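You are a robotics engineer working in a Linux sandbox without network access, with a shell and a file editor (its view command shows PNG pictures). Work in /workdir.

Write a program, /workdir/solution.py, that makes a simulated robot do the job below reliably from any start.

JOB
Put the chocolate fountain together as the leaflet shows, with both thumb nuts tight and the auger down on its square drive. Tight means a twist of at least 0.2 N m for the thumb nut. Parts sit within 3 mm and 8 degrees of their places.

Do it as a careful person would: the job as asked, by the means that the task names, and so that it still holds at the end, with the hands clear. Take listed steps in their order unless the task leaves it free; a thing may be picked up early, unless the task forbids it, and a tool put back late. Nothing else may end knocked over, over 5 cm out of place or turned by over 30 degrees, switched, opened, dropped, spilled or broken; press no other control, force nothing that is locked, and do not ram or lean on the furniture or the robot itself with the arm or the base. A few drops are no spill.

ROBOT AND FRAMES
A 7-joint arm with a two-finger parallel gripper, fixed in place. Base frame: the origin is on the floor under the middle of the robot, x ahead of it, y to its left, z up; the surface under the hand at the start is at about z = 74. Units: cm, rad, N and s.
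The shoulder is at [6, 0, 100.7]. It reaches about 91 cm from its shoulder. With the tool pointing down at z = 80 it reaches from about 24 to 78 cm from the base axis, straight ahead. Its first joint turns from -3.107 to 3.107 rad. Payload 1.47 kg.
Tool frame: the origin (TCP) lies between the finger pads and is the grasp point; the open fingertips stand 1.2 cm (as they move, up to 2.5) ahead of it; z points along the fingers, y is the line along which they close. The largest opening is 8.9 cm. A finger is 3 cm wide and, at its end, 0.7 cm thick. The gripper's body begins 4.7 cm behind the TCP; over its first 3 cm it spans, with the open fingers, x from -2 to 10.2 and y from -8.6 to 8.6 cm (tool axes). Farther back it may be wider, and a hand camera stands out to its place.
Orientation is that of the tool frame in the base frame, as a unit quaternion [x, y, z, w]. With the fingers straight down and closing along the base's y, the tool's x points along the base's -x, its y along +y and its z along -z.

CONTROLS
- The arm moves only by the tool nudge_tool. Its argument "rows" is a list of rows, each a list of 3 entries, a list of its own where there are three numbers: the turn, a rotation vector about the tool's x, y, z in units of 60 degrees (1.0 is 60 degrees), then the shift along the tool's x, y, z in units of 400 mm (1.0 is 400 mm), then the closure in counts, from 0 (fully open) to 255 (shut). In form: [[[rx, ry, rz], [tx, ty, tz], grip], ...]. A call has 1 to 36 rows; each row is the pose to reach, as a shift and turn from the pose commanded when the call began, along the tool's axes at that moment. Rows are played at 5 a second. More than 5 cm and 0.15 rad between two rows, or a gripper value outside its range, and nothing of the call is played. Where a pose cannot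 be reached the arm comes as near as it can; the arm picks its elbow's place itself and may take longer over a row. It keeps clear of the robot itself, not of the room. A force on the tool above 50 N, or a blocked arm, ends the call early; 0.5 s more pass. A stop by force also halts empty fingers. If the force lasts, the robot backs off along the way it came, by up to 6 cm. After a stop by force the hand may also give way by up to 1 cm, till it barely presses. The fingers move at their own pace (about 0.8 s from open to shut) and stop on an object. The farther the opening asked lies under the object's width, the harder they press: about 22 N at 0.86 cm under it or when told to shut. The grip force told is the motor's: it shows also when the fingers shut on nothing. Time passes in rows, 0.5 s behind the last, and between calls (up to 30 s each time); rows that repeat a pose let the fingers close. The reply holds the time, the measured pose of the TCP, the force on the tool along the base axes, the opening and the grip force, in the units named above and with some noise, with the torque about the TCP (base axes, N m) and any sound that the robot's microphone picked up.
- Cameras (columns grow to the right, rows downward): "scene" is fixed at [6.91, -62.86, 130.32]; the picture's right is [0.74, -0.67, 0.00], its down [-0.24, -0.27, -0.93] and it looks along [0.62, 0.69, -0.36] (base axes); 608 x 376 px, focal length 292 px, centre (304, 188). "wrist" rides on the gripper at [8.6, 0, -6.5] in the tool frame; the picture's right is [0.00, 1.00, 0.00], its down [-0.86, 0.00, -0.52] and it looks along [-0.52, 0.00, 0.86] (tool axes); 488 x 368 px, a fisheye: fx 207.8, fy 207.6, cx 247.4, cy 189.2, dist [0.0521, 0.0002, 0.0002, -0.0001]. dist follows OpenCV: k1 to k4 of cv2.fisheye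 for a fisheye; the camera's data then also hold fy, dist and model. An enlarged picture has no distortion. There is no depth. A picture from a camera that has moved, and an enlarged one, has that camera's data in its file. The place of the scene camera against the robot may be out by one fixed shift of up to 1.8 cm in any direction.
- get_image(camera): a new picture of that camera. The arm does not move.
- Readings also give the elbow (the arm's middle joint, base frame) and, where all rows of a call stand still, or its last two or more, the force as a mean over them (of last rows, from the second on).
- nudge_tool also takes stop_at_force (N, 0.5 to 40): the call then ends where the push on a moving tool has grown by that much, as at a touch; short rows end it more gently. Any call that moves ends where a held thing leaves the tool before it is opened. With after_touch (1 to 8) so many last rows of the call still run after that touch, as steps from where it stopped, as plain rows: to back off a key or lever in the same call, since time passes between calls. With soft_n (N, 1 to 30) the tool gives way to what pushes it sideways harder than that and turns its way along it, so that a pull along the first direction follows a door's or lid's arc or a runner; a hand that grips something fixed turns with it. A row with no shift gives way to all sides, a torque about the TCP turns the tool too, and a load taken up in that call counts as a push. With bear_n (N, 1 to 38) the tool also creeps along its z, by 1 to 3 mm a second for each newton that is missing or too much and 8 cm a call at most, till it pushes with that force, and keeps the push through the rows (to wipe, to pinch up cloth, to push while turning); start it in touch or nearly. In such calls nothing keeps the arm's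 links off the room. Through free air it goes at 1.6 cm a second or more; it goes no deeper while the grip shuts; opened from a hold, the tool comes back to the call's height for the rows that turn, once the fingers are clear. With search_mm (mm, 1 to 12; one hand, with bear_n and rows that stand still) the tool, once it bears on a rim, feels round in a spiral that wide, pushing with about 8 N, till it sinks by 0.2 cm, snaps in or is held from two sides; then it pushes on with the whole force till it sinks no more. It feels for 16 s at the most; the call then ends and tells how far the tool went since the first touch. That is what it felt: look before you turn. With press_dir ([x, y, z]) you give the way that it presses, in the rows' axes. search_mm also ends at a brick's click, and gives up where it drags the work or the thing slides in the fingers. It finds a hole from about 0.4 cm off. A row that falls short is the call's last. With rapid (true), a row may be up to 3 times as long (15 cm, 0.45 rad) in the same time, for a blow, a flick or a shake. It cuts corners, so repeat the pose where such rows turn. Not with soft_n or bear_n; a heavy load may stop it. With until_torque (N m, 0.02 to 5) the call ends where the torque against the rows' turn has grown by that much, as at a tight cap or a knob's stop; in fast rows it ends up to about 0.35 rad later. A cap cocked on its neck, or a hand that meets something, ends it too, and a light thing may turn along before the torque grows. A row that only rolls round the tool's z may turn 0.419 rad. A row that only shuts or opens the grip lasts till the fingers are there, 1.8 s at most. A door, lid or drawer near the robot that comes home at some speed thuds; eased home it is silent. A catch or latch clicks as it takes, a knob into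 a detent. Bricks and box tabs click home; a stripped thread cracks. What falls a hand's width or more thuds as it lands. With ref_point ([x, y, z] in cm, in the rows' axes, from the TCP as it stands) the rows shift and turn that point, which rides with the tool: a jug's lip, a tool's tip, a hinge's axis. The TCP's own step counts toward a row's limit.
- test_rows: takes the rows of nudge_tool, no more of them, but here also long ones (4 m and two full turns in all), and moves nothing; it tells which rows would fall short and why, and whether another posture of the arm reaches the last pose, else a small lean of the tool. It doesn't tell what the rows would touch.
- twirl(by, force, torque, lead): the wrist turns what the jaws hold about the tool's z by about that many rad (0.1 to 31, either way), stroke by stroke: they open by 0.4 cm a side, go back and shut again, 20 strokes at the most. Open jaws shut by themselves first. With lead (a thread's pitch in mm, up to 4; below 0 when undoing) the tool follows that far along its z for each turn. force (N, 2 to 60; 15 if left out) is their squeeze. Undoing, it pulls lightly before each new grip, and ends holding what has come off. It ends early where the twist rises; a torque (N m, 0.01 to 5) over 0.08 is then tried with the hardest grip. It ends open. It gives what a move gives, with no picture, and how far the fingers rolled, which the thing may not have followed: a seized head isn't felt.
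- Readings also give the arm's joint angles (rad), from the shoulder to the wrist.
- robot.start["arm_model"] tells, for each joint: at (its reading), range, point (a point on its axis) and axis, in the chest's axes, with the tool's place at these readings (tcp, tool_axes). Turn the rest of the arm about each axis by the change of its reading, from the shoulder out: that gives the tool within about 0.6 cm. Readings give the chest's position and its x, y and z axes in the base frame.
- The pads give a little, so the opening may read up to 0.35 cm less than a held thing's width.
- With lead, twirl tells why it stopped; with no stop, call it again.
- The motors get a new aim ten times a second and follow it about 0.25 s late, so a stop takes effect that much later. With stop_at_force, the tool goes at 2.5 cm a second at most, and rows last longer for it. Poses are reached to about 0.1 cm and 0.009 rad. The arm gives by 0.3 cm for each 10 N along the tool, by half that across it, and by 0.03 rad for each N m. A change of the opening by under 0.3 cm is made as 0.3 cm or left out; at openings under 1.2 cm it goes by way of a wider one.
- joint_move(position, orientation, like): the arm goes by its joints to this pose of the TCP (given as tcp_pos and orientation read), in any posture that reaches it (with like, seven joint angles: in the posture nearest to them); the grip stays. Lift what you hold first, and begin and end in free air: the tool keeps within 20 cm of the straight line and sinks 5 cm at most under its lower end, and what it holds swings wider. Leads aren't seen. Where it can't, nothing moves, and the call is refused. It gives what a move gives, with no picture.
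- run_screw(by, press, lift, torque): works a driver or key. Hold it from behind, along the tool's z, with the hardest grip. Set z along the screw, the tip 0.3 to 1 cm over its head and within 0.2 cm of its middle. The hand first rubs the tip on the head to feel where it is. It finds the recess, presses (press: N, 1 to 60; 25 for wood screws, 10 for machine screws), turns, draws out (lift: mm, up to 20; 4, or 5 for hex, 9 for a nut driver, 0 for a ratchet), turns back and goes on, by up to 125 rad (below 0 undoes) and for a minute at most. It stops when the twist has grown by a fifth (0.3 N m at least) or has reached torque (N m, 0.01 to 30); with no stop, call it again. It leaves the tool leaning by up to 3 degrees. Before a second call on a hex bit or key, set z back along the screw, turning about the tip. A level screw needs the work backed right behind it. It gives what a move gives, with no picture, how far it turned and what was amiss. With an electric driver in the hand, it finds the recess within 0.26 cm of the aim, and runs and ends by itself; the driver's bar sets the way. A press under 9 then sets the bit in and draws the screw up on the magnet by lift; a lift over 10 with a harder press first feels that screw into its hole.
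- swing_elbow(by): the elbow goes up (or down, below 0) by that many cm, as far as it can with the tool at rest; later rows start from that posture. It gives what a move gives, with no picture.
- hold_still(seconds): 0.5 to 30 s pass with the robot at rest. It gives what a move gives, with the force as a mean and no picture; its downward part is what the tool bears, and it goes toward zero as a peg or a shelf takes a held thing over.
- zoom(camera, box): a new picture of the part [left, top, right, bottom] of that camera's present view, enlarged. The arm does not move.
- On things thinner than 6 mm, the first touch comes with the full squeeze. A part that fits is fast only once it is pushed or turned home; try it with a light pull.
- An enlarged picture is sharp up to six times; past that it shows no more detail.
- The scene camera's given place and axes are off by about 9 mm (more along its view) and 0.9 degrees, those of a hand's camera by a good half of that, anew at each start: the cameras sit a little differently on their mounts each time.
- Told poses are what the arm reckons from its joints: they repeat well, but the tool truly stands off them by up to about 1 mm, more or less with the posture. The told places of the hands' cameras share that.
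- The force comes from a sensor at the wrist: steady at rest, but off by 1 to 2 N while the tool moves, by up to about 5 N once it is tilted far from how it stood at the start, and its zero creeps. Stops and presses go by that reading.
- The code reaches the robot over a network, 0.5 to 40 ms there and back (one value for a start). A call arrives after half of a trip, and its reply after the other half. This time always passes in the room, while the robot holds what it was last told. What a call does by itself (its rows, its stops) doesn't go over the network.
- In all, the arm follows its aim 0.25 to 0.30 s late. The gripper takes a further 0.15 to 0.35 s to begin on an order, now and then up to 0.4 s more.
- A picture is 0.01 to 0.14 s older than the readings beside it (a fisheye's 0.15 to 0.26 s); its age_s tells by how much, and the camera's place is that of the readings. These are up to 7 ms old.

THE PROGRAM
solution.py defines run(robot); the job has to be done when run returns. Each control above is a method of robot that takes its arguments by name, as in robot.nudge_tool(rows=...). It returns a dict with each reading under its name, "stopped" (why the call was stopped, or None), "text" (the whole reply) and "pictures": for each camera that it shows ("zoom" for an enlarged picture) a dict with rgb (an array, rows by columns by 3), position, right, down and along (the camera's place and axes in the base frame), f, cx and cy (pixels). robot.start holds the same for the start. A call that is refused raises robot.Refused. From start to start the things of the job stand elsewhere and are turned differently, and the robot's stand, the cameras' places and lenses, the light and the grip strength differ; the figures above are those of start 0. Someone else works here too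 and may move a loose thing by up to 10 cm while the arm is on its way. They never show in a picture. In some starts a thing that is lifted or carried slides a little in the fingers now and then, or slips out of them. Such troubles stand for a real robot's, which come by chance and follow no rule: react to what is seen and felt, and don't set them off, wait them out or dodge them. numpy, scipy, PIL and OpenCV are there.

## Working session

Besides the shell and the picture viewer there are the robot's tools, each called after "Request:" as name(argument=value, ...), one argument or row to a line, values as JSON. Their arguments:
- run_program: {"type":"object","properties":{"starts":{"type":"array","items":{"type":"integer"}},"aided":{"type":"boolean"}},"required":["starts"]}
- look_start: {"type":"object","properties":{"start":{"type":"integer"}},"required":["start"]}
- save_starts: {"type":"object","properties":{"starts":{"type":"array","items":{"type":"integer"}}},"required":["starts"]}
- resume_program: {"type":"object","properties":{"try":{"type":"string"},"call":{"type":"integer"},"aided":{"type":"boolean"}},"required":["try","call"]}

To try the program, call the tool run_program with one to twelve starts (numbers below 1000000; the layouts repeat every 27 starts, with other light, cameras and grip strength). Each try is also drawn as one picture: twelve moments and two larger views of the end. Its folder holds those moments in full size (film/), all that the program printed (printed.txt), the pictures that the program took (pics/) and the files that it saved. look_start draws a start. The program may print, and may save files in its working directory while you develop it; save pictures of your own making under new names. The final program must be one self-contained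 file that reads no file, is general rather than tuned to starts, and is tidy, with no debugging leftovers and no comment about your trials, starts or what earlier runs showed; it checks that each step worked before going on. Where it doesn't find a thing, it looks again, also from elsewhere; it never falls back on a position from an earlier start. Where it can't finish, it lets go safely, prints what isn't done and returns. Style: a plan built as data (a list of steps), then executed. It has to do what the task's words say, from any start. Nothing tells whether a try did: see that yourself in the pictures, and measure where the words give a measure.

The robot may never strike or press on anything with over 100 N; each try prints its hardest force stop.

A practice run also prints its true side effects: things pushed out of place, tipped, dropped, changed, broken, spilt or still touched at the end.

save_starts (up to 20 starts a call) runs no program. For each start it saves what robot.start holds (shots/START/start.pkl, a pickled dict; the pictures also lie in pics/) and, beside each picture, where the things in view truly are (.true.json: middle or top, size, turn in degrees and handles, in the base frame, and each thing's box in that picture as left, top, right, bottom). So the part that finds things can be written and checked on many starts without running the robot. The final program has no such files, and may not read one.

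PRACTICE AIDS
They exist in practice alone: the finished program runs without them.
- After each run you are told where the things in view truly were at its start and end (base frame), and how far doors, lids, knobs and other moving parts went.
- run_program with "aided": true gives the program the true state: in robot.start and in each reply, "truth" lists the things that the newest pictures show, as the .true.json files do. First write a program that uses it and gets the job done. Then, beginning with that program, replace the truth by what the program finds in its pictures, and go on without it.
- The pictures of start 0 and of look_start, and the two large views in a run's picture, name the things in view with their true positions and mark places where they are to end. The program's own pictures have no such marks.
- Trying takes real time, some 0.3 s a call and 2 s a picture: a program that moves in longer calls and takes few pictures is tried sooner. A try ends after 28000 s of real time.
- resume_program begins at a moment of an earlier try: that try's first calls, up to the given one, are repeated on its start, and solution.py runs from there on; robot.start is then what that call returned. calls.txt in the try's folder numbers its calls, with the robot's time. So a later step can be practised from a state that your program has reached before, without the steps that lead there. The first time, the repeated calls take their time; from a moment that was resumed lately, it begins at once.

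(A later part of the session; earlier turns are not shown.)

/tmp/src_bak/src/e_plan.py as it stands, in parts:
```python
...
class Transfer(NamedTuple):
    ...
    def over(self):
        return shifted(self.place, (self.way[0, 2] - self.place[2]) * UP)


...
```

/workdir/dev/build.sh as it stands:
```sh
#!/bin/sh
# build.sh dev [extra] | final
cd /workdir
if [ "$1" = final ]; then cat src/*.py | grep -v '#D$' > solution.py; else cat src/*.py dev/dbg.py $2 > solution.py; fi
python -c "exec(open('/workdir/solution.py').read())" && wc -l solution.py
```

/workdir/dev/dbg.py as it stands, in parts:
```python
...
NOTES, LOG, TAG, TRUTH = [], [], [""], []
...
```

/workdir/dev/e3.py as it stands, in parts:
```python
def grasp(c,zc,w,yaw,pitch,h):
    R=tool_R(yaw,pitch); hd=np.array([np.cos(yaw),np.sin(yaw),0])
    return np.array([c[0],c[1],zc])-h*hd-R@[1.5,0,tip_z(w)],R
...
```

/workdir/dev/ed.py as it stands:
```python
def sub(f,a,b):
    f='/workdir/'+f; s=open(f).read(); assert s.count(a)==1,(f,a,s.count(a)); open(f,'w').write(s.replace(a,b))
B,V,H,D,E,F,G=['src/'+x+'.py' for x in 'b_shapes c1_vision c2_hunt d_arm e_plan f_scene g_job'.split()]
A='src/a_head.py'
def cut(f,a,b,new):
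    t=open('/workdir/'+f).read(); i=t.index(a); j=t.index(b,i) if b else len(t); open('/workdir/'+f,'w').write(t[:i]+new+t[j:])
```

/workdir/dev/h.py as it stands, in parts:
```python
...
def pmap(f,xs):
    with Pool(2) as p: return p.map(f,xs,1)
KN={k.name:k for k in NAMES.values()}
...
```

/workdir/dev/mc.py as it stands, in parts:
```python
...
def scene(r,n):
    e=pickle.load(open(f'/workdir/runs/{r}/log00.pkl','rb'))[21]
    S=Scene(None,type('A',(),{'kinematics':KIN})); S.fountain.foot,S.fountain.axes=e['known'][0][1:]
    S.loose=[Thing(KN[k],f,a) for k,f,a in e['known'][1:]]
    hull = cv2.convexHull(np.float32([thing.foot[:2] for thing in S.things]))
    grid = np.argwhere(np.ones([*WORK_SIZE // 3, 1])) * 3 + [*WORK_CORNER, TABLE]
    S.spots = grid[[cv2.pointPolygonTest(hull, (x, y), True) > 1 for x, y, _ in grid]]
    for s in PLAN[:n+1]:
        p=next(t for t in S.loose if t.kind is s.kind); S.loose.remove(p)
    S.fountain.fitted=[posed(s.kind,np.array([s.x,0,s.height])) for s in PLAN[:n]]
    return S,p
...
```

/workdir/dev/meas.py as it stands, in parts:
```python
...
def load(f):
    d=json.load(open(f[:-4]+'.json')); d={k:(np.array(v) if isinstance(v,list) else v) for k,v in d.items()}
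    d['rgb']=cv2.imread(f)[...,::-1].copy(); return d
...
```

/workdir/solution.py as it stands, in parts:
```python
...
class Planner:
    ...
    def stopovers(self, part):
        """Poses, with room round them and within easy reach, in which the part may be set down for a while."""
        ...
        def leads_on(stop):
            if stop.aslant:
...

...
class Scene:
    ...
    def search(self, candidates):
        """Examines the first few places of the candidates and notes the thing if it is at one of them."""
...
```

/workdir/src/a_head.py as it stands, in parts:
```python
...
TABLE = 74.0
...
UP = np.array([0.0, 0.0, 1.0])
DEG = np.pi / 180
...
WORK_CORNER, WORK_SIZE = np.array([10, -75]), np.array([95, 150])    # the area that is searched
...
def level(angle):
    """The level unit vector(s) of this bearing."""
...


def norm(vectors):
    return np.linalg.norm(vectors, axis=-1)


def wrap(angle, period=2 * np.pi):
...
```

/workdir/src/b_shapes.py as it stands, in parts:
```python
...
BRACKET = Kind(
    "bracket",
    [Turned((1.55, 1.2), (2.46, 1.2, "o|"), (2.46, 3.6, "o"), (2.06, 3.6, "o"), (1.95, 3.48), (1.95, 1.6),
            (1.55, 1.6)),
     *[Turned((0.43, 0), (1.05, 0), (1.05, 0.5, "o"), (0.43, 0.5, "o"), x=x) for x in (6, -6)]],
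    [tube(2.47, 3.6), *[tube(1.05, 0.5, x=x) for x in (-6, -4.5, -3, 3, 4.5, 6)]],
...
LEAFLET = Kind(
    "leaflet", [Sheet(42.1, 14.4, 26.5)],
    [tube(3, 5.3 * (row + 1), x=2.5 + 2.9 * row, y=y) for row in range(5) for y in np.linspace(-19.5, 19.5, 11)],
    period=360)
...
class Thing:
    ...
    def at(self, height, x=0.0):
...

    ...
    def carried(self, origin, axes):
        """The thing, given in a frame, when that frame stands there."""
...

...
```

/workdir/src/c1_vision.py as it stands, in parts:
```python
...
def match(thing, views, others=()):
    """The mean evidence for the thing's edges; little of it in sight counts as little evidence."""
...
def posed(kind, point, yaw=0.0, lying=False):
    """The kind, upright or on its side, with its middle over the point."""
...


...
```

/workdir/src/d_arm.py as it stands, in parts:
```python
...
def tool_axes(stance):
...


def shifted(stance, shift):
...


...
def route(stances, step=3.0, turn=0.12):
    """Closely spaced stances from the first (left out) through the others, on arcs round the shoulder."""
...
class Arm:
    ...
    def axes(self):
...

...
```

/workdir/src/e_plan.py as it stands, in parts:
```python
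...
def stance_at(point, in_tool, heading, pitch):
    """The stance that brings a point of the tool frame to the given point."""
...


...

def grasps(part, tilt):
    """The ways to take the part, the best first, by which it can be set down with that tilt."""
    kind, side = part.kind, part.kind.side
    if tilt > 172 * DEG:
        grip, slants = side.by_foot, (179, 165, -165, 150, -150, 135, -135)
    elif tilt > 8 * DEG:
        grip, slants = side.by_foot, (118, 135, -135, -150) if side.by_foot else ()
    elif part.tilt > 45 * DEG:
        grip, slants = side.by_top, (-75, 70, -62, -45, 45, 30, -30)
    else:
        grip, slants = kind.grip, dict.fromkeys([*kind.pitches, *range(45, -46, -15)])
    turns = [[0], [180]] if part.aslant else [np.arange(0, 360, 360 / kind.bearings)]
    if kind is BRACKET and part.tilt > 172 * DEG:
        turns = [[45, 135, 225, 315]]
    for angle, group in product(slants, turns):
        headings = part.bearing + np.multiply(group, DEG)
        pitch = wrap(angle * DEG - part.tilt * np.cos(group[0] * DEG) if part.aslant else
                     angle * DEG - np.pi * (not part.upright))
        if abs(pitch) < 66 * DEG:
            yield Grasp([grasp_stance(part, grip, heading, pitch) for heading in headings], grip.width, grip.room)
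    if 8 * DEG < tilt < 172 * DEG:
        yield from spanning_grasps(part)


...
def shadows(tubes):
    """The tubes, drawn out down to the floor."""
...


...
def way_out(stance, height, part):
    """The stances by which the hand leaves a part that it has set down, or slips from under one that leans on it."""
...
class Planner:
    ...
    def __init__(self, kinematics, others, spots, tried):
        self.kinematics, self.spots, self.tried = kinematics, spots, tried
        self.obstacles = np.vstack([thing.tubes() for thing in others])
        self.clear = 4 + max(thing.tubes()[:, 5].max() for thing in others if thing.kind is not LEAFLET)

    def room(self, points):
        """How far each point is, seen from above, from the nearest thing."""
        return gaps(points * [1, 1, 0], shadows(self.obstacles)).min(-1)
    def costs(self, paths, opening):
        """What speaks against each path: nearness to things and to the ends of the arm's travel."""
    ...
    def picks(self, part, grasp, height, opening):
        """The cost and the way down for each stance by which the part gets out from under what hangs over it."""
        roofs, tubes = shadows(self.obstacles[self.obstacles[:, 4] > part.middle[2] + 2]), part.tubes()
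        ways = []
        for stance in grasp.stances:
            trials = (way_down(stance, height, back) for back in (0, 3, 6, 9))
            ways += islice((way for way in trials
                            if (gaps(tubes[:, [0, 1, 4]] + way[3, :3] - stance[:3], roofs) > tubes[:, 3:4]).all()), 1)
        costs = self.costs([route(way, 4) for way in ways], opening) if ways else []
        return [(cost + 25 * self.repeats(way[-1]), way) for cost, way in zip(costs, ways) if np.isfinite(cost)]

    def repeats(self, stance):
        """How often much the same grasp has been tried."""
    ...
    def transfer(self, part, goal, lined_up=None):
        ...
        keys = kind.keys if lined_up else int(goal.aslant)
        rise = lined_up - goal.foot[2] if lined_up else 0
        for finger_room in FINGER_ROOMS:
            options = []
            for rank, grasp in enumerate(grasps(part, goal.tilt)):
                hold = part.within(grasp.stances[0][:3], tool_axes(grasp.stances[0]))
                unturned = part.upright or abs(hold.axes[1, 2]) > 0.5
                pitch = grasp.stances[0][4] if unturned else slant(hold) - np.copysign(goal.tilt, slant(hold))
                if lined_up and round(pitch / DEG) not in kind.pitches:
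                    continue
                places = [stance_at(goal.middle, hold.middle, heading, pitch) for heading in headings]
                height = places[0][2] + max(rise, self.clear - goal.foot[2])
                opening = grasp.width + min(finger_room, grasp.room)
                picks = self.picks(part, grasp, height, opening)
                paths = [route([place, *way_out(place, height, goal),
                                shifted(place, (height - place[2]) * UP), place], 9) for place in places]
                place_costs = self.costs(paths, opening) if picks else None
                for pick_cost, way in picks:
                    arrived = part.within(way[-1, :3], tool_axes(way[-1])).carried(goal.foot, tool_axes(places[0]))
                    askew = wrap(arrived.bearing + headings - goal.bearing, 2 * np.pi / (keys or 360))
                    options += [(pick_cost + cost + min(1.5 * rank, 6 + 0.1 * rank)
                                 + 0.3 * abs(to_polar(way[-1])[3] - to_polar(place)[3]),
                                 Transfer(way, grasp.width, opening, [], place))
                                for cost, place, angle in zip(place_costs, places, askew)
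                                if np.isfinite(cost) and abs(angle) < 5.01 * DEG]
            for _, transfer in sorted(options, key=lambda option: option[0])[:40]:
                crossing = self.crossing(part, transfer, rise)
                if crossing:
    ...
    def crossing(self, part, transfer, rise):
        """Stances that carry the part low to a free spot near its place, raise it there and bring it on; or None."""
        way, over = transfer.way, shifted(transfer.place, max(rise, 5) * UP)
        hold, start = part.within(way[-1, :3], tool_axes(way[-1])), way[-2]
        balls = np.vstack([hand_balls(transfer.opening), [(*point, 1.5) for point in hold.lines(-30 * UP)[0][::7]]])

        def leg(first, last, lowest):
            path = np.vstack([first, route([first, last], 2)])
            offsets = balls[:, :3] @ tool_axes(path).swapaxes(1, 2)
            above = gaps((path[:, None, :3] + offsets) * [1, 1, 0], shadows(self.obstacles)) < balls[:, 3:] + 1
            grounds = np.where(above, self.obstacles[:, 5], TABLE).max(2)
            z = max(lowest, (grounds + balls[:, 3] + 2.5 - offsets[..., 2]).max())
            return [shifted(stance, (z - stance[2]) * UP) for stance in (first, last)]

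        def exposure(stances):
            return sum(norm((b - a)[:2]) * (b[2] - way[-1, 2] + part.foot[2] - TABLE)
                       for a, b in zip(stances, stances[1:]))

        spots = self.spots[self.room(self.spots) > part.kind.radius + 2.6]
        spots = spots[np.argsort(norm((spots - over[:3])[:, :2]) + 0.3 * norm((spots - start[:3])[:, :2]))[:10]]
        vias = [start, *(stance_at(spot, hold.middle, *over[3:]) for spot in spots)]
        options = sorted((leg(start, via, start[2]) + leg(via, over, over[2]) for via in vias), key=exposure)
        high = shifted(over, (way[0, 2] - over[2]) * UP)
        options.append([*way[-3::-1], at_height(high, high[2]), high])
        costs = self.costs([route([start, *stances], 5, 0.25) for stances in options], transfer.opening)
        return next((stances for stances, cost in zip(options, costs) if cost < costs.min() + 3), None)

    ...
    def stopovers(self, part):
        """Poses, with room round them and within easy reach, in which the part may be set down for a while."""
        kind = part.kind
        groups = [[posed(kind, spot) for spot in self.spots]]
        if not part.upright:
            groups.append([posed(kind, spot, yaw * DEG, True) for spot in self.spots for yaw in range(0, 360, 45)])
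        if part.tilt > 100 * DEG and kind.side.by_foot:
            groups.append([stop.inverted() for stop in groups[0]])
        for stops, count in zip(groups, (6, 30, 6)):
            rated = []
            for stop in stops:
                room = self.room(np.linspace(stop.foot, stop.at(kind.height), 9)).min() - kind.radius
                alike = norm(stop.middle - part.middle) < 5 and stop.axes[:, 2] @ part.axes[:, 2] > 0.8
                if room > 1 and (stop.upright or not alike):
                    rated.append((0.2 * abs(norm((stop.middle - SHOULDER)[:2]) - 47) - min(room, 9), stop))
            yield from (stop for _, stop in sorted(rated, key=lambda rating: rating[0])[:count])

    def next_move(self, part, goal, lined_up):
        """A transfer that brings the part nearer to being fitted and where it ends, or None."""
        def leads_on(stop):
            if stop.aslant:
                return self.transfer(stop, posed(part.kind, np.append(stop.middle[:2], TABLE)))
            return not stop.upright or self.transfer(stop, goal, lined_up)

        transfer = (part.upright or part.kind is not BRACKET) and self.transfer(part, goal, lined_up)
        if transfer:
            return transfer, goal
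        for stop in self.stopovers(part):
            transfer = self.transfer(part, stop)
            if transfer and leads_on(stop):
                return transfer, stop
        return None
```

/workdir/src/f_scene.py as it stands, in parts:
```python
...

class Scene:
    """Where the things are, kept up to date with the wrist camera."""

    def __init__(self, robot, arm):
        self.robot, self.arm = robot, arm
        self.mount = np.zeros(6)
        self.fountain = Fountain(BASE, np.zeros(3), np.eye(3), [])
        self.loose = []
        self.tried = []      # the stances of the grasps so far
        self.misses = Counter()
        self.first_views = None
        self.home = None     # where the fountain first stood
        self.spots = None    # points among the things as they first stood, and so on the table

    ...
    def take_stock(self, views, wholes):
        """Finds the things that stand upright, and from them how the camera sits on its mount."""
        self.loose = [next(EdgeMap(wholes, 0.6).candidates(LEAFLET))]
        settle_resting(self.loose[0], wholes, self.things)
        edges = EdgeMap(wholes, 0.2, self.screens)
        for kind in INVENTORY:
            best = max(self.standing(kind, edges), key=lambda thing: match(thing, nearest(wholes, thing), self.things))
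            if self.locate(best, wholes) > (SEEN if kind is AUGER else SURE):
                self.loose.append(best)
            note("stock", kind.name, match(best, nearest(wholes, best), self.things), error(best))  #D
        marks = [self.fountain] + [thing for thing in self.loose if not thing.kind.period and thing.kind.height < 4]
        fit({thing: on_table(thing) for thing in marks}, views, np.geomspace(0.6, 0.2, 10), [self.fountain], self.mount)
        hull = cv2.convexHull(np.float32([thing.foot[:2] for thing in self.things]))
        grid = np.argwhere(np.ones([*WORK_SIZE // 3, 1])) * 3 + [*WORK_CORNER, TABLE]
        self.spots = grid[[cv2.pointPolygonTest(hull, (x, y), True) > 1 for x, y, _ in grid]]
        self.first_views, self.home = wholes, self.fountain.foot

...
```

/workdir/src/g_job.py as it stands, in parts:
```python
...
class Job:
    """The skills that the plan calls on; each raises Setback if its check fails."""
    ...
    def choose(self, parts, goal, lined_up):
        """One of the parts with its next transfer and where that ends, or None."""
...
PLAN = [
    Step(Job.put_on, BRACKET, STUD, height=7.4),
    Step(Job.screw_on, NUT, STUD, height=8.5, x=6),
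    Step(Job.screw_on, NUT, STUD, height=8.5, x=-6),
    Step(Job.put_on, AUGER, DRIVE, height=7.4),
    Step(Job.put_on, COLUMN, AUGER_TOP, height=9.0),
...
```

```bash
cd /workdir; grep -h "^measure" runs/0{17,18,19,20,25,27,28}_*/notes.txt | python -c "
import sys,re,collections
D=collections.defaultdict(list)
for l in sys.stdin:
    m=re.match(r'measure (\D+) .*moved \[(.*?)\]',l)
    if m: D[m[1]].append(float(m[2].split()[2]))
for k,v in D.items(): print(k,len(v),sorted(v)[:8])
"; cat > dev/t2.py <<'E'
from ed import *
cut(E,'def grasps(','    """The ways to take the part, the best','''def sides(part):
    """From where the part can be taken: how far it leans along the line of the jaws, and headings alike in that."""
    inverted_bracket = part.kind is BRACKET and part.tilt > 135 * DEG
    if not part.aslant:
        turns = np.arange(45, 360, 90) if inverted_bracket else np.arange(0, 360, 360 / part.kind.bearings)
        yield 0, part.bearing + turns * DEG
    for turn in np.arange(0, 360 * part.aslant, 30) * DEG:
        lean, heading = round(np.sin(part.tilt) * abs(np.sin(turn)), 2), part.bearing + turn
        if lean < 0.4 and not (inverted_bracket and abs(part.axes[:, 0] @ level(heading)) < 0.65):
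            yield lean, [heading]


def grasps(part, tilt):
''')
cut(E,'    turns = [[0], [180]] if part.aslant','        if abs(pitch) < 66','''    for angle, (_, headings) in sorted(product(slants, sides(part)), key=lambda option: option[1][0]):
        dip = np.arctan2(part.aslant * part.axes[:, 2] @ level(headings[0]), part.axes[2, 2])
        pitch = wrap(angle * DEG - dip)
''')
sub(E,'''                if lined_up and round(pitch / DEG) not in kind.pitches:''','''                if lined_up and (round(pitch / DEG) not in kind.pitches or abs(hold.axes[1, 2]) > 0.15):''')
sub(E,'''                picks = self.picks(part, grasp, height, opening)
                paths = [route([place, *way_out(place, height, goal),
                                shifted(place, (height - place[2]) * UP), place], 9) for place in places]
                place_costs = self.costs(paths, opening) if picks else None
''','''                picks = self.picks(part, grasp, height, opening)
                if not picks:
                    continue
                paths = [route([place, *way_out(place, height, goal),
                                shifted(place, (height - place[2]) * UP), place], 9) for place in places]
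                place_costs = self.costs(paths, opening)
''')
sub(E,'''        roofs, tubes = shadows(''','''        key = grasp.stances[0].tobytes(), round(height), opening
        if key in self.known_picks:
            return self.known_picks[key]
        roofs, tubes = shadows(''')
sub(E,'''        return [(cost + 25 * self.repeats(way[-1]), way) for cost, way in zip(costs, ways) if np.isfinite(cost)]
''','''        self.known_picks[key] = [(cost + 25 * self.repeats(way[-1]), way)
                                 for cost, way in zip(costs, ways) if np.isfinite(cost)]
        return self.known_picks[key]
''')
sub(E,'''if thing.kind is not LEAFLET)

    def room''','''if thing.kind is not LEAFLET)
        self.known_picks = {}

    def room''')
E
cd dev; python t2.py; cat > t4.py <<'E'
from mc import *
def case(a):
    r,n=a; S,_=scene(r,n); s=PLAN[n]
    e=pickle.load(open(sorted(glob.glob(f'/workdir/runs/{r}/log*.pkl'))[-1],'rb'))[-1]
    S.loose=[Thing(KN[k],f,a) for k,f,a in e['known'][1:]]; F=S.fountain
    p=min((t for t in S.loose if t.kind is s.kind),key=lambda t:norm(t.foot-F.foot))
    J=Job.__new__(Job); J.scene=S; t0=time.time(); h.NOTES.clear()
    m=J.choose([p],Thing(s.kind,F.at(s.height,s.x),F.axes),TABLE+s.guide.tip+s.guide.gap)
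    return a,p.tilt/DEG,p.middle-F.foot,bool(m),round(time.time()-t0),[x for n in h.NOTES[-2:][:1] for x in n[2:7]]
if __name__=='__main__':
    for o in pmap(case,eval(sys.argv[1])): print(*o)
E
python t4.py "[('028_start118',0),('028_start6',2),('025_start18',0)]"
```

```text
bracket 121 [-0.27, -0.1, -0.06, -0.06, -0.06, -0.06, -0.04, -0.04]
thumb nut 192 [-0.44, -0.41, -0.11, -0.1, -0.09, -0.09, -0.08, -0.06]
auger 66 [-0.19, -0.11, -0.07, -0.04, -0.04, -0.04, -0.03, -0.03]
column 31 [-0.61, -0.2, -0.11, -0.02, -0.01, 0.0, 0.02, 0.03]
large tier 29 [-0.03, -0.01, -0.0, 0.01, 0.03, 0.03, 0.05, 0.08]
spacer 64 [-0.11, -0.09, -0.08, -0.04, -0.03, -0.03, -0.03, -0.01]
medium tier 34 [-0.79, -0.77, -0.29, -0.24, -0.12, -0.07, -0.05, -0.05]
small tier 21 [0.06, 0.09, 0.09, 0.11, 0.12, 0.13, 0.14, 0.14]
crown 24 [-0.61, -0.12, -0.04, -0.03, 0.0, 0.01, 0.03, 0.03]
('028_start118', 0) 11.90619662954812 [ 4.298 -3.9   10.536] False 0 []
('028_start6', 2) 164.0686972588656 [-1.613  3.694  8.893] True 5 ['lay', np.float64(39.1), 1.6, array([ 59.,  17.,  85., 264.,  45.]), array([ 51.,  -9.,  76., 159., -45.])]
('025_start18', 0) 179.99983404695826 [ 12.997 -13.336   2.04 ] True 9 ['lay', np.float64(34.2), 1.6, array([ 65.,  -9.,  77., 111.,  30.]), array([ 70.,  11.,  77., 119., -60.])]
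```

```bash
cd /workdir/dev; cat > t2.py <<'E'
from ed import *
sub(E,'(part.upright or part.kind is not BRACKET) and','(part.tilt < 30 * DEG or part.kind is not BRACKET) and')
cut(F,'        hull = cv2.convexHull','        self.first_views, self.home','''        self.spots = spots_among(self.things)
''')
sub(F,'''class Scene:''','''def spots_among(things):
    """Points under and between the things, and therefore on the table."""
    feet = np.array([[*thing.foot[:2], TABLE] for thing in things])
    hull = cv2.convexHull(np.float32(feet[:, :2]))
    grid = np.argwhere(np.ones([*WORK_SIZE // 3, 1])) * 3 + [*WORK_CORNER, TABLE]
    return np.vstack([feet, grid[[cv2.pointPolygonTest(hull, (x, y), True) > 0 for x, y, _ in grid]]])


class Scene:''')
sub(F,'''# points among the things as they first stood, and so on the table''','''# where parts may be set down''')
sub(E,'''[(*point, 1.5) for point in hold.lines''','''[(*point, 1.3) for point in hold.lines''')
sub(E,'''(grounds + balls[:, 3] + 2.5 - offsets''','''(grounds + balls[:, 3] + 1.5 - offsets''')
cut(E,'        spots = self.spots[self.room(self.spots) > part','        high = shifted(over','''        def by_way_of(via):
            return leg(start, via, start[2]) + leg(via, over, over[2])

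        free = self.spots[self.room(self.spots) > part.kind.radius + 2.4]
        free = free[np.argsort(norm((free - over[:3])[:, :2]) + 0.3 * norm((free - start[:3])[:, :2]))[:10]]
        options, detours = ([by_way_of(stance_at(spot, hold.middle, *over[3:])) for spot in spots]
                            for spots in (free, self.spots[::5]))
        options.append(by_way_of(start))
        options += [stances for stances in detours if exposure(stances) < 0.8 * min(map(exposure, options))]
        options = sorted(options, key=exposure)[:16]
''')
E
python t2.py; python - <<'E'
s=open('mc.py').read(); i=s.index('    hull = '); j=s.index('    for s in PLAN'); open('mc.py','w').write(s[:i]+'    S.spots=spots_among(S.things)\n'+s[j:])
E
python t4.py "[('028_start118',0)]"; time python mc.py own "(0,1,3,5,6)" 15 8
```

```text
('028_start118', 0) 11.90619662954812 [ 4.298 -3.9   10.536] True 3 ['fit', np.float64(11.0), 1.6, array([ 44.,  -7.,  87., 103., -12.]), array([ 39.,  -3.,  85., 113.,  -0.])]
0 bracket {'0g': 15} tmax 1 []
    fit 6.1 1.6 [ 57. -15.  78. 261.   0.] [ 48.  12.  85. 258.   0.] 0.0 [(0, 2), (0, 13), (26, 13)]
    fit 10.3 1.6 [ 54.  -8.  78. 142.   0.] [ 59.  13.  85. 117.   0.] 0.0 [(0, 2), (0, 12), (21, 12)]
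    fit 7.0 1.6 [ 68. -20.  78. 115.   0.] [61.  2. 85. 88.  0.] 0.0 [(0, 2), (0, 14), (26, 14)]
    fit 5.6 1.6 [ 62. -29.  78. 122.   0.] [47. -3. 85. 73.  0.] 0.0 [(6, 2), (0, 13), (23, 13)]
    fit 5.7 1.6 [ 64. -29.  78. 210.   0.] [ 47.   7.  85. 263.   0.] 0.0 [(19, 12), (0, 13), (24, 13)]
    fit 6.6 1.6 [ 70. -16.  78. 133.   0.] [48. 18. 85. 82.  0.] 0.0 [(20, 5), (0, 13), (28, 13)]
    fit 6.8 1.6 [ 50. -28.  78. 130.   0.] [40.  3. 85. 77.  0.] 0.0 [(0, 2), (0, 12), (26, 12)]
    fit 5.6 1.6 [ 60.  -7.  78. 262.   0.] [ 50.  21.  85. 249.   0.] 0.0 [(0, 2), (0, 12), (28, 12)]
1 thumb nut {'0g': 15} tmax 1 []
    fit 12.0 1.6 [ 35.  24.  77. 316.   0.] [ 49.  19.  86. 251.   0.] 0.0 [(0, 6), (0, 14), (15, 14)]
    fit 10.9 1.6 [ 52.  32.  77. 258.   0.] [ 60.  18.  86. 262.   0.] 0.0 [(8, 3), (0, 14), (9, 14)]
    fit 9.5 1.6 [ 55.  42.  77. 278.   0.] [ 61.  -4.  86. 274.   0.] 0.0 [(25, 5), (0, 14), (22, 14)]
    fit 9.8 1.6 [ 49.  30.  77. 300.   0.] [ 45. -11.  86. 261.   0.] 0.0 [(9, 3), (0, 14), (23, 14)]
    fit 9.2 1.6 [ 54.  55.  77. 255.   0.] [ 48.  14.  86. 256.   0.] 0.0 [(29, 6), (0, 13), (10, 13)]
    fit 9.8 1.6 [ 54.  60.  77. 250.   0.] [ 50.  25.  86. 255.   0.] 0.0 [(20, 3), (0, 14), (15, 14)]
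    fit 10.4 1.6 [ 47.  51.  77. 319.   0.] [ 40.  -5.  86. 265.   0.] 0.0 [(20, 5), (0, 14), (22, 14)]
    fit 13.4 1.6 [ 72.  26.  78. 314.  12.] [ 49.  14.  86. 256.  12.] 0.0 [(8, 10), (0, 14), (18, 14)]
3 auger {'0g': 15} tmax 2 []
    fit 1.8 1.6 [66. -9. 95. 74. 25.] [ 47.  11. 102.  59.  25.] 0.0 [(12, 5), (0, 13), (15, 13)]
    fit 1.8 1.6 [62. -9. 95. 63. 25.] [ 58.  12. 102.  48.  25.] 0.0 [(9, 5), (0, 13), (16, 13)]
    fit 3.5 1.6 [ 75. -14.  95.  47.  35.] [ 60.   1. 102.  39.  35.] 0.0 [(9, 5), (0, 13), (16, 13)]
    fit 2.0 1.6 [ 68. -14.  95.  67.  25.] [ 47.  -4. 102. 104.  25.] 0.0 [(14, 5), (0, 13), (16, 13)]
    fit 1.8 1.6 [ 60. -15.  95.  86.  25.] [ 47.   6. 102.  64.  25.] 0.0 [(9, 5), (0, 13), (16, 13)]
    fit 1.9 1.6 [63. -5. 95. 88. 25.] [ 48.  18. 102.  42.  25.] 0.0 [(11, 5), (0, 13), (15, 13)]
    fit 1.9 1.6 [ 56. -17.  95.  83.  25.] [ 40.   2. 102.  58.  25.] 0.0 [(9, 5), (0, 13), (15, 13)]
    fit 1.8 1.6 [66. 10. 95. 70. 25.] [ 50.  20. 102.  70.  25.] 0.0 [(0, 5), (0, 13), (19, 13)]
5 large tier {'0g': 15} tmax 1 []
    fit 9.2 1.6 [ 69.  32.  78. 268.  45.] [ 48.  13.  91. 267.  45.] 0.0 [(3, 14), (7, 34), (20, 34), (0, 34)]
    fit 7.8 1.6 [ 70.  35.  78. 275.  45.] [ 59.  14.  91. 276.  45.] 0.0 [(16, 13), (0, 34), (12, 34)]
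    fit 9.0 1.6 [ 69.  21.  78. 309.  45.] [ 60.   2.  91. 308.  45.] 0.0 [(9, 13), (0, 34), (14, 34)]
    fit 6.8 1.6 [ 68.  18.  78. 282.  45.] [ 46.  -2.  91. 282.  45.] 0.0 [(18, 13), (0, 34), (13, 34)]
    fit 6.9 1.6 [ 71.  28.  78. 292.  45.] [ 46.   8.  91. 292.  45.] 0.0 [(11, 3), (0, 34), (21, 34)]
    fit 10.2 1.6 [ 69.  35.  78. 305.  45.] [ 48.  20.  91. 300.  45.] 0.0 [(5, 3), (0, 34), (21, 34)]
    fit 6.6 1.6 [ 58.  30.  78. 250.  45.] [ 41.   5.  91. 255.  45.] 0.0 [(0, 14), (6, 34), (23, 34), (0, 34)]
    fit 10.1 1.6 [ 75.  41.  78. 319.  45.] [ 50.  22.  91. 318.  45.] 0.0 [(13, 3), (0, 34), (21, 34)]
6 spacer {'0g': 15} tmax 2 []
    fit 8.8 1.6 [ 38. -17.  77.  67.  45.] [47. 10. 93. 70. 45.] 0.0 [(15, 17), (0, 34), (8, 34)]
    fit 9.2 1.6 [ 45.  -9.  77. 129.  45.] [59. 12. 93. 78. 45.] 0.0 [(11, 3), (0, 34), (16, 34)]
    fit 8.1 1.6 [44. -9. 77. 49. 45.] [60.  1. 93. 49. 45.] 0.0 [(2, 3), (0, 34), (17, 34)]
    fit 8.2 1.6 [ 49. -31.  77.  51.  45.] [46. -4. 92. 54. 45.] 0.0 [(7, 3), (0, 34), (17, 34)]
    fit 8.3 1.6 [ 35. -21.  77.  81.  45.] [47.  6. 92. 84. 45.] 0.0 [(6, 4), (0, 34), (17, 34)]
    fit 7.3 1.6 [ 41. -26.  77.  76.  45.] [48. 17. 93. 73. 45.] 0.0 [(23, 10), (0, 34), (17, 34)]
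    fit 10.6 1.6 [ 61.  11.  77. 279.  45.] [ 40.   5.  92. 275.  45.] 0.0 [(6, 10), (0, 34), (16, 34)]
    fit 8.6 1.6 [ 51.  -4.  77. 134.  45.] [50. 20. 93. 80. 45.] 0.0 [(7, 3), (0, 34), (17, 34)]
real	0m51.219s
user	1m25.846s
sys	0m9.968s
```

```bash
cd /workdir/dev; cat > t2.py <<'E'
from ed import *
sub(E,'''(grounds + balls[:, 3] + 1.5 - offsets[..., 2]).max())''','''(grounds + balls[:, 3] - offsets[..., 2]).max() + 1.2 + 0.2 * part.kind.radius)''')
cut(E,'        free = self.spots[self.room','        options.append(by_way_of(start))','''        end = hold.carried(over[:3], tool_axes(over)).middle
        left, gone = (norm((self.spots - point)[:, :2]) for point in (end, part.middle))
        free = self.room(self.spots) > part.kind.radius + 2.4
        options, detours = ([by_way_of(stance_at(spot, hold.middle, *over[3:])) for spot in spots] for spots in
                            (self.spots[free][np.argsort((left + 0.3 * gone)[free])[:10]], self.spots[left > 16][::4]))
''')
E
python t2.py; time python mc.py own "range(11)" 15; python mc.py own "(0,1,6)" 15 6 | sed 's/.*\] 0.0//'
```

```text
0 bracket {'0g': 15} tmax 1 []
1 thumb nut {'0g': 15} tmax 1 []
2 thumb nut {'0g': 15} tmax 1 []
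3 auger {'0g': 15} tmax 2 []
4 column {'0g': 15} tmax 2 []
5 large tier {'0g': 15} tmax 1 []
6 spacer {'0g': 15} tmax 2 []
7 medium tier {'0g': 15} tmax 1 []
8 spacer {'0g': 15} tmax 2 []
9 small tier {'0g': 15} tmax 1 []
10 crown {'0g': 15} tmax 2 []
0 bracket {'0g': 15} tmax 1 []
 [(0, 4), (0, 14), (26, 14)]
 [(0, 3), (0, 13), (21, 13)]
 [(0, 3), (0, 16), (26, 16)]
 [(6, 4), (0, 13), (23, 13)]
 [(11, 12), (0, 13), (33, 13)]
 [(22, 7), (0, 13), (22, 13)]
1 thumb nut {'0g': 15} tmax 1 []
 [(0, 6), (0, 14), (15, 14)]
 [(8, 3), (0, 14), (9, 14)]
 [(25, 5), (0, 14), (22, 14)]
 [(9, 3), (0, 14), (23, 14)]
 [(29, 6), (0, 13), (10, 13)]
 [(20, 3), (0, 14), (15, 14)]
6 spacer {'0g': 15} tmax 2 []
 [(16, 5), (0, 34), (16, 34)]
 [(11, 3), (0, 34), (16, 34)]
 [(2, 3), (0, 34), (17, 34)]
 [(7, 3), (0, 34), (17, 34)]
 [(6, 4), (0, 34), (17, 34)]
 [(23, 10), (0, 34), (17, 34)]
real	1m52.685s
user	3m8.697s
sys	0m22.864s
```

```bash
cd /workdir/dev; time timeout 570 python mc.py moved "range(11)" 30
```

```text
0 bracket {'0g': 30} tmax 1 []
1 thumb nut {'0g': 29, '0u': 1} tmax 4 []
2 thumb nut {'0g': 30} tmax 1 []
3 auger {'0g': 30} tmax 2 []
4 column {'0g': 28, '0u': 2} tmax 6 []
5 large tier {'0g': 30} tmax 1 []
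6 spacer {'0g': 30} tmax 2 []
7 medium tier {'0g': 30} tmax 1 []
8 spacer {'0g': 30} tmax 2 []
9 small tier {'0g': 30} tmax 1 []
10 crown {'0g': 30} tmax 2 []
real	3m43.685s
user	6m31.624s
sys	0m44.925s
```

```bash
cd /workdir/dev; cat > t2.py <<'E'
from ed import *
sub(E,'''        groups = [[posed(kind, spot) for spot in self.spots]]
''','''        groups = [[posed(kind, spot, part.yaw) for spot in self.spots]]
''')
E
(time python mc.py table "(0,1,3,4,5,6,7,9,10)" 24; python mc.py bowl "(0,2,6,10)" 20) > /tmp/mc.txt 2>&1; cat /tmp/mc.txt
```

```text
Still running in the background as job /tmp/bash_jobs.1000/33d6846e4602 (pid 24234).
```

```bash
cat /tmp/mc.txt
```

```text
0 bracket {'0g': 6, '180l': 2, '180o': 1, '180u': 4, '90X': 3, '90o': 5, '90u': 3} tmax 36 [(90, 3, 19, 35), (90, 18, 13, 36), (90, 19, 20, 66)]
1 thumb nut {'0g': 5, '180l': 7, '90l': 8, '90u': 4} tmax 45 []
3 auger {'90g': 1, '90l': 12, '90o': 9, '90u': 2} tmax 104 []
4 column {'0g': 13, '90g': 1, '90l': 5, '90o': 3, '90u': 2} tmax 10 []
5 large tier {'0g': 9, '180X': 1, '180l': 14} tmax 19 [(180, 20, 17, 65)]
6 spacer {'0g': 3, '90g': 5, '90l': 14, '90u': 2} tmax 54 []
7 medium tier {'0g': 3, '180X': 1, '180l': 20} tmax 13 [(180, 18, 14, 61)]
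9 small tier {'0X': 1, '0g': 7, '180l': 16} tmax 14 [(0, 11, 17, 70)]
10 crown {'0g': 6, '180l': 5, '90X': 1, '90g': 7, '90l': 4, '90u': 1} tmax 11 [(90, 2, 12, 71)]

real	10m43.160s
user	17m8.232s
sys	1m34.316s
0 bracket {'0g': 1, '180X': 1, '180l': 8, '180u': 4, '90u': 6} tmax 32 [(180, 9, 3, 37)]
2 thumb nut {'0g': 1, '180l': 3, '180u': 3, '90X': 1, '90l': 7, '90u': 5} tmax 25 [(90, 0, 4, 52)]
6 spacer {'0X': 2, '0o': 1, '90X': 17} tmax 12 [(0, 0, 6, 42), (90, 1, 6, 65), (90, 2, 6, 66), (90, 4, 7, 41), (90, 5, 6, 46), (90, 6, 6, 46), (90, 7, 6, 56), (90, 8, 6, 52), (90, 9, 5, 45), (90, 10, 5, 34), (0, 11, 6, 53), (90, 12, 6, 33), (90, 13, 6, 57), (90, 14, 6, 37), (90, 15, 6, 53), (90, 16, 6, 54), (90, 17, 6, 67), (90, 18, 6, 41), (90, 19, 6, 51)]
10 crown {'0X': 20} tmax 3 [(0, 0, 6, 44), (0, 1, 6, 56), (0, 2, 5, 56), (0, 3, 5, 52), (0, 4, 6, 52), (0, 5, 6, 54), (0, 6, 6, 46), (0, 7, 5, 46), (0, 8, 6, 54), (0, 9, 6, 34), (0, 10, 6, 44), (0, 11, 6, 54), (0, 12, 5, 43), (0, 13, 6, 57), (0, 14, 6, 46), (0, 15, 6, 45), (0, 16, 6, 53), (0, 17, 6, 57), (0, 18, 5, 41), (0, 19, 6, 51)]
```

```bash
cd /workdir/dev; cat > t2.py <<'E'
from ed import *
cut(E,'        transfer = (part.tilt < 30','','''        direct = self.transfer(part, goal, lined_up)
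        if not direct or (part.kind is BRACKET and part.tilt > 30 * DEG):
            for stop in self.stopovers(part):
                transfer = self.transfer(part, stop)
                if transfer and leads_on(stop):
                    return transfer, stop
        return direct and (direct, goal)


''')
E
python t2.py; cd ..; dev/build.sh final; cat > dev/lint.py <<'E'
import ast,re,collections
s=open('/workdir/solution.py').read(); t=ast.parse(s)
words=collections.Counter(re.findall(r'\w+',s))
for n in ast.walk(t):
    if isinstance(n,(ast.FunctionDef,ast.ClassDef)) and words[n.name]<2: print('unused',n.name)
    if isinstance(n,ast.alias) and words[n.asname or n.name]<2: print('unused import',n.name)
    if isinstance(n,ast.Attribute) and isinstance(n.ctx,ast.Store) and words[n.attr]<2: print('attr',n.attr)
    if isinstance(n,(ast.FunctionDef,ast.Module)):
        st={x.id for x in ast.walk(n) if isinstance(x,ast.Name) and isinstance(x.ctx,ast.Store)}|({a.arg for a in n.args.args} if isinstance(n,ast.FunctionDef) else set())
        ld={x.id for x in ast.walk(n) if isinstance(x,ast.Name) and isinstance(x.ctx,ast.Load)}
        if st-ld-{'_','self'}: print(getattr(n,'name','module'),st-ld-{'_','self'})
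L=s.split('\n')
for i,l in enumerate(L):
    if len(l)>120 or l!=l.rstrip(): print('line',i+1,len(l))
    if re.match(r'(def|class|@)',l) and L[i-1][:1] not in '@' and L[i-2] and not L[i-2].startswith('# --'): print('blank',i+1)
    if re.search(r'\b(note|tag|record)\(',l): print('debug',i+1)
E
python dev/lint.py; grep -n -B3 "^# -----" solution.py | head -50; grep -n "print(" solution.py
```

```text
1863 solution.py
module {'bearings', 'bulk', 'depth', 'gap', 'action', 'foot', 'pitches', 'by_foot', 'spans', 'solids', 'by_top', 'fitted'}
unused run
lines {'eye'}
lines {'eye'}
48-    return (angle + period / 2) % period - period / 2
49-
50-
51:# ---------------------------------------------------------------- shapes of the things
--
362-        return [np.vstack(part) for part in zip(*(member.lines(eye) for member in self.members()))]
363-
364-
365:# ---------------------------------------------------------------- seeing
--
676-    return settle(thing, views, twists, trials, others, starts=5)
677-
678-
679:# ---------------------------------------------------------------- seeing what has fallen
--
798-    return score
799-
800-
801:# ---------------------------------------------------------------- the arm
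--
1002-        return bool(reason)
1003-
1004-
1005:# ---------------------------------------------------------------- choosing grasps and ways
--
1311-        return direct and (direct, goal)
1312-
1313-
1314:# ---------------------------------------------------------------- the things on the table
--
1526-            self.track_fountain(views)
1527-
1528-
1529:# ---------------------------------------------------------------- the job
1580:                print(f"{step.kind.name}: {trouble}")
1861:        print("Not fitted: " + ", ".join(step.kind.name for step in remaining))
1863:        print("The fountain is assembled.")
```

```bash
cd /workdir; dev/build.sh dev
```

```text
1944 solution.py
```

Request:
run_program(
  starts=[109,112,114,115,117,122,125,126],
)

```text
start 109: the program ran to its end; ended at 1955 s after 684 calls; force stops 0; side effects: none; picture: runs/029_start109/film.png
truly, at the start (base frame, cm): fountain base middle [63.4, 13.1, 78.9], turned 96.0 degrees; column bracket middle [59.7, -7.9, 75.8], turned -82.0 degrees; white auger middle [67.8, -9.3, 84.5], turned -85.0 degrees; steel column middle [71.4, -24.7, 82.5], turned -152.0 degrees; large tier middle [63.7, 39.1, 75.4], turned -88.0 degrees; black spacer middle [50.0, -5.7, 74.9], turned -132.0 degrees; medium tier middle [42.3, 12.5, 75.4], turned 59.0 degrees; black spacer middle [42.6, -3.1, 74.9], turned 94.0 degrees; small tier middle [43.2, -22.1, 75.4], turned -40.0 degrees; steel crown middle [51.1, 42.7, 75.5], turned -96.0 degrees; thumb nut middle [44.6, 38.0, 75.0], turned -98.0 degrees; thumb nut middle [50.2, 27.6, 75.0], turned 10.0 degrees
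truly, at the end (base frame, cm): fountain base middle [63.4, 13.0, 78.9], turned 96.0 degrees; column bracket middle [63.4, 13.0, 83.2], turned -85.0 degrees; white auger middle [63.4, 13.0, 91.3], turned -84.0 degrees; steel column middle [63.3, 13.0, 91.5], turned -122.0 degrees; large tier middle [63.3, 13.0, 88.0], turned -108.0 degrees; medium tier middle [63.3, 13.0, 92.6], turned 50.0 degrees; small tier middle [63.3, 13.0, 97.2], turned 1.0 degrees; steel crown middle [63.3, 12.9, 100.3], turned -126.0 degrees; thumb nut middle [62.8, 19.0, 82.9], turned -82.0 degrees; fountain leaflet middle [92.5, 16.3, 87.3], turned -84.0 degrees
bracket: the hand met something on its way down
spacer: it slipped out of the fingers
The fountain is assembled.

start 112: the program ran to its end; ended at 1519 s after 477 calls; force stops 0; side effects: none; picture: runs/029_start112/film.png
truly, at the start (base frame, cm): fountain base middle [52.6, -2.7, 78.9], turned 70.0 degrees; column bracket middle [60.1, -29.6, 75.8], turned -87.0 degrees; white auger middle [72.0, -16.4, 84.5], turned -69.0 degrees; steel column middle [73.5, -38.4, 82.5], turned 71.0 degrees; large tier middle [71.0, 19.7, 75.4], turned 4.0 degrees; black spacer middle [48.5, -25.2, 74.9], turned -28.0 degrees; medium tier middle [73.9, -2.8, 75.4], turned 176.0 degrees; black spacer middle [60.8, -45.8, 74.9], turned -134.0 degrees; small tier middle [42.7, -35.9, 75.4], turned 144.0 degrees; steel crown middle [56.5, 21.4, 75.5], turned 178.0 degrees; thumb nut middle [51.6, 32.2, 75.0], turned -125.0 degrees; thumb nut middle [48.6, 24.2, 75.0], turned 63.0 degrees
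truly, at the end (base frame, cm): fountain base middle [52.6, -2.7, 78.9], turned 70.0 degrees; white auger middle [52.5, -2.7, 91.3], turned -20.0 degrees; steel column middle [52.7, -2.7, 91.5], turned 102.0 degrees; large tier middle [52.7, -2.7, 88.0], turned -13.0 degrees; medium tier middle [52.7, -2.7, 92.6], turned 175.0 degrees; small tier middle [52.7, -2.7, 97.2], turned -179.0 degrees; steel crown middle [52.7, -2.7, 100.3], turned 160.0 degrees; thumb nut middle [50.5, -8.3, 82.9], turned 161.0 degrees; thumb nut middle [54.7, 2.9, 82.9], turned -35.0 degrees; auger holder middle [72.0, -16.4, 75.5], turned -69.0 degrees
The fountain is assembled.

start 114: the program ran to its end; ended at 1680 s after 544 calls; force stops 0; side effects: none; picture: runs/029_start114/film.png
truly, at the start (base frame, cm): fountain base middle [64.2, 12.2, 78.9], turned 91.0 degrees; column bracket middle [60.7, -10.6, 75.8], turned -102.0 degrees; white auger middle [71.4, -9.7, 84.5], turned -104.0 degrees; steel column middle [73.8, -19.8, 82.5], turned -139.0 degrees; large tier middle [62.8, 38.2, 75.4], turned -57.0 degrees; black spacer middle [43.4, 20.1, 74.9], turned 101.0 degrees; medium tier middle [42.3, 33.1, 75.4], turned 18.0 degrees; black spacer middle [45.6, 3.4, 74.9], turned -117.0 degrees; small tier middle [44.4, -14.0, 75.4], turned -135.0 degrees; steel crown middle [45.7, 46.7, 75.5], turned -40.0 degrees; thumb nut middle [46.4, 12.5, 75.0], turned 141.0 degrees; thumb nut middle [41.3, 13.0, 75.0], turned 93.0 degrees; silver trophy middle [56.8, -27.7, 78.4], turned -86.0 degrees; auger holder middle [71.4, -9.7, 75.5], turned -104.0 degrees
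truly, at the end (base frame, cm): fountain base middle [64.2, 12.2, 78.9], turned 91.0 degrees; white auger middle [64.2, 12.2, 91.3], turned -90.0 degrees; steel column middle [64.2, 12.3, 91.5], turned -121.0 degrees; large tier middle [64.3, 12.3, 88.0], turned -73.0 degrees; medium tier middle [64.2, 12.3, 92.6], turned -12.0 degrees; small tier middle [64.3, 12.2, 97.2], turned -93.0 degrees; steel crown middle [64.2, 12.3, 100.3], turned -79.0 degrees; thumb nut middle [64.1, 18.2, 82.9], turned 88.0 degrees; fountain leaflet middle [94.6, 14.6, 87.3], turned -80.0 degrees
small tier: the fingers did not close on it
The fountain is assembled.

start 115: the program ran to its end; ended at 1496 s after 474 calls; force stops 0; side effects: none; picture: runs/029_start115/film.png
truly, at the start (base frame, cm): fountain base middle [51.9, 15.4, 78.9], turned -83.0 degrees; column bracket middle [73.2, -19.0, 75.8], turned -62.0 degrees; white auger middle [69.2, -4.5, 84.5], turned -54.0 degrees; steel column middle [66.6, 25.9, 82.5], turned 68.0 degrees; large tier middle [63.5, 38.5, 75.4], turned 1.0 degrees; black spacer middle [70.7, 6.0, 74.9], turned 129.0 degrees; medium tier middle [45.8, 36.4, 75.4], turned 2.0 degrees; black spacer middle [43.5, -17.0, 74.9], turned 40.0 degrees; small tier middle [49.3, -5.4, 75.4], turned -56.0 degrees; steel crown middle [51.0, 49.9, 75.5], turned -86.0 degrees; thumb nut middle [39.9, 51.3, 75.0], turned 84.0 degrees; thumb nut middle [33.4, 46.6, 75.0], turned -145.0 degrees; silver trophy middle [53.9, -24.2, 78.4], turned -83.0 degrees; auger holder middle [69.2, -4.5, 75.5], turned -54.0 degrees
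truly, at the end (base frame, cm): fountain base middle [51.9, 15.3, 78.9], turned -84.0 degrees; white auger middle [51.8, 15.3, 91.3], turned -83.0 degrees; steel column middle [51.9, 15.4, 91.5], turned 69.0 degrees; large tier middle [51.9, 15.3, 88.0], turned -19.0 degrees; medium tier middle [51.9, 15.4, 92.6], turned -18.0 degrees; small tier middle [51.9, 15.4, 97.2], turned -36.0 degrees; steel crown middle [51.9, 15.3, 100.3], turned -116.0 degrees; thumb nut middle [51.2, 21.3, 82.9], turned 38.0 degrees
The fountain is assembled.

start 117: the program ran to its end; ended at 1816 s after 605 calls; force stops 0; side effects: none; picture: runs/029_start117/film.png
truly, at the start (base frame, cm): fountain base middle [61.6, 8.2, 78.9], turned 91.0 degrees; column bracket middle [73.4, -23.8, 75.8], turned 55.0 degrees; white auger middle [70.5, -9.0, 84.5], turned -110.0 degrees; steel column middle [51.9, -18.8, 82.5], turned -175.0 degrees; large tier middle [69.5, 30.6, 75.4], turned -17.0 degrees; black spacer middle [42.0, -6.2, 74.9], turned -116.0 degrees; medium tier middle [48.6, 27.8, 75.4], turned -102.0 degrees; black spacer middle [41.2, 3.0, 74.9], turned -63.0 degrees; small tier middle [37.4, -27.2, 75.4], turned -13.0 degrees; steel crown middle [47.3, 39.5, 75.5], turned -82.0 degrees; thumb nut middle [40.1, 41.0, 75.0], turned 134.0 degrees; thumb nut middle [56.5, 40.8, 75.0], turned 48.0 degrees
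truly, at the end (base frame, cm): fountain base middle [61.6, 8.2, 78.9], turned 91.0 degrees; column bracket middle [61.6, 8.2, 83.2], turned 91.0 degrees; white auger middle [61.5, 8.3, 91.3], turned -90.0 degrees; steel column middle [61.6, 8.2, 91.5], turned -145.0 degrees; large tier middle [61.6, 8.2, 88.0], turned -36.0 degrees; black spacer middle [61.6, 8.2, 94.9], turned -96.0 degrees; medium tier middle [61.5, 8.2, 92.6], turned -130.0 degrees; small tier middle [61.6, 8.3, 97.2], turned 41.0 degrees; steel crown middle [61.5, 8.2, 100.3], turned -106.0 degrees; thumb nut middle [61.5, 14.2, 82.9], turned 25.0 degrees; thumb nut middle [61.6, 2.2, 82.9], turned 5.0 degrees; fountain leaflet middle [90.3, 12.4, 87.3], turned -89.0 degrees; auger holder middle [70.5, -9.0, 75.5], turned -110.0 degrees
thumb nut: it slipped out of the fingers
spacer: the hand met something on its way down
The fountain is assembled.

start 122: the program ran to its end; ended at 1511 s after 474 calls; force stops 0; side effects: none; picture: runs/029_start122/film.png
truly, at the start (base frame, cm): fountain base middle [49.2, 9.9, 78.9], turned -88.0 degrees; column bracket middle [51.2, -13.1, 75.8], turned -101.0 degrees; white auger middle [69.4, -0.7, 84.5], turned -98.0 degrees; steel column middle [61.6, -22.1, 82.5], turned -150.0 degrees; large tier middle [57.6, 30.5, 75.4], turned -88.0 degrees; black spacer middle [62.2, -14.2, 74.9], turned 130.0 degrees; medium tier middle [38.7, 30.0, 75.4], turned -75.0 degrees; black spacer middle [33.5, 4.5, 74.9], turned 109.0 degrees; small tier middle [39.0, -13.7, 75.4], turned 59.0 degrees; steel crown middle [59.0, 44.1, 75.5], turned 169.0 degrees; thumb nut middle [40.1, 42.7, 75.0], turned -89.0 degrees; thumb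 nut middle [52.4, 41.8, 75.0], turned 30.0 degrees
truly, at the end (base frame, cm): fountain base middle [49.2, 9.9, 78.9], turned -88.0 degrees; column bracket middle [49.2, 9.9, 83.2], turned -88.0 degrees; white auger middle [49.2, 9.9, 91.3], turned -89.0 degrees; steel column middle [49.2, 9.9, 91.5], turned -121.0 degrees; large tier middle [49.2, 9.9, 88.0], turned -107.0 degrees; medium tier middle [49.2, 9.8, 92.6], turned -108.0 degrees; small tier middle [49.1, 9.8, 97.2], turned 89.0 degrees; steel crown middle [49.2, 9.9, 100.3], turned 140.0 degrees; thumb nut middle [49.0, 15.9, 82.9], turned -136.0 degrees; auger holder middle [69.4, -0.7, 75.5], turned -98.0 degrees
The fountain is assembled.

start 125: the program ran to its end; ended at 1674 s after 540 calls; force stops 0; side effects: none; picture: runs/029_start125/film.png
truly, at the start (base frame, cm): fountain base middle [43.9, 1.6, 78.9], turned -90.0 degrees; column bracket middle [44.4, -20.2, 75.8], turned -64.0 degrees; white auger middle [56.2, -16.6, 84.5], turned -72.0 degrees; steel column middle [74.4, -17.9, 82.5], turned -54.0 degrees; large tier middle [48.2, 22.8, 75.4], turned -89.0 degrees; black spacer middle [56.9, -27.6, 74.9], turned 105.0 degrees; medium tier middle [33.2, 24.0, 75.4], turned -91.0 degrees; black spacer middle [26.7, -6.9, 74.9], turned -119.0 degrees; small tier middle [30.5, -23.6, 75.4], turned -79.0 degrees; steel crown middle [57.0, 36.3, 75.5], turned 60.0 degrees; thumb nut middle [26.2, 33.2, 75.0], turned -1.0 degrees; thumb nut middle [33.7, 36.5, 75.0], turned 110.0 degrees
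truly, at the end (base frame, cm): fountain base middle [43.9, 1.6, 78.9], turned -91.0 degrees; white auger middle [43.8, 1.5, 91.3], turned -91.0 degrees; steel column middle [43.9, 1.5, 91.5], turned -34.0 degrees; large tier middle [43.9, 1.5, 88.0], turned -110.0 degrees; medium tier middle [44.0, 1.4, 92.6], turned -132.0 degrees; small tier middle [43.9, 1.5, 97.2], turned -37.0 degrees; steel crown middle [44.0, 1.4, 100.3], turned 32.0 degrees; thumb nut middle [43.8, -4.4, 82.9], turned -86.0 degrees; thumb nut middle [44.0, 7.6, 82.9], turned 46.0 degrees; fountain leaflet middle [73.9, 15.3, 87.3], turned -96.0 degrees; auger holder middle [56.2, -16.6, 75.5], turned -72.0 degrees
spacer: the fingers did not close on it
The fountain is assembled.

start 126: the program ran to its end; ended at 1525 s after 476 calls; force stops 0; side effects: none; picture: runs/029_start126/film.png
truly, at the start (base frame, cm): fountain base middle [57.5, 4.0, 78.9], turned -79.0 degrees; column bracket middle [77.5, -1.5, 75.8], turned 115.0 degrees; white auger middle [70.5, -15.1, 84.5], turned -85.0 degrees; steel column middle [77.2, -24.1, 82.5], turned 9.0 degrees; large tier middle [69.7, 34.6, 75.4], turned 97.0 degrees; black spacer middle [63.5, -21.4, 74.9], turned -164.0 degrees; medium tier middle [47.3, 24.3, 75.4], turned -86.0 degrees; black spacer middle [51.0, -16.0, 74.9], turned 53.0 degrees; small tier middle [48.0, -36.5, 75.4], turned -137.0 degrees; steel crown middle [56.8, 34.2, 75.5], turned -88.0 degrees; thumb nut middle [58.8, 26.6, 75.0], turned 121.0 degrees; thumb nut middle [49.8, 34.5, 75.0], turned 47.0 degrees; auger holder middle [70.5, -15.1, 75.5], turned -85.0 degrees
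truly, at the end (base frame, cm): fountain base middle [57.4, 4.0, 78.9], turned -79.0 degrees; column bracket middle [57.4, 4.0, 83.2], turned 102.0 degrees; white auger middle [57.4, 4.0, 91.3], turned -78.0 degrees; steel column middle [57.4, 3.9, 91.5], turned 32.0 degrees; large tier middle [57.4, 3.9, 88.0], turned 67.0 degrees; medium tier middle [57.4, 3.9, 92.6], turned -106.0 degrees; small tier middle [57.4, 4.0, 97.2], turned -101.0 degrees; steel crown middle [57.5, 3.9, 100.3], turned -117.0 degrees; thumb nut middle [58.6, -1.9, 82.9], turned 92.0 degrees; thumb nut middle [56.2, 9.9, 82.9], turned -34.0 degrees
The fountain is assembled.
```

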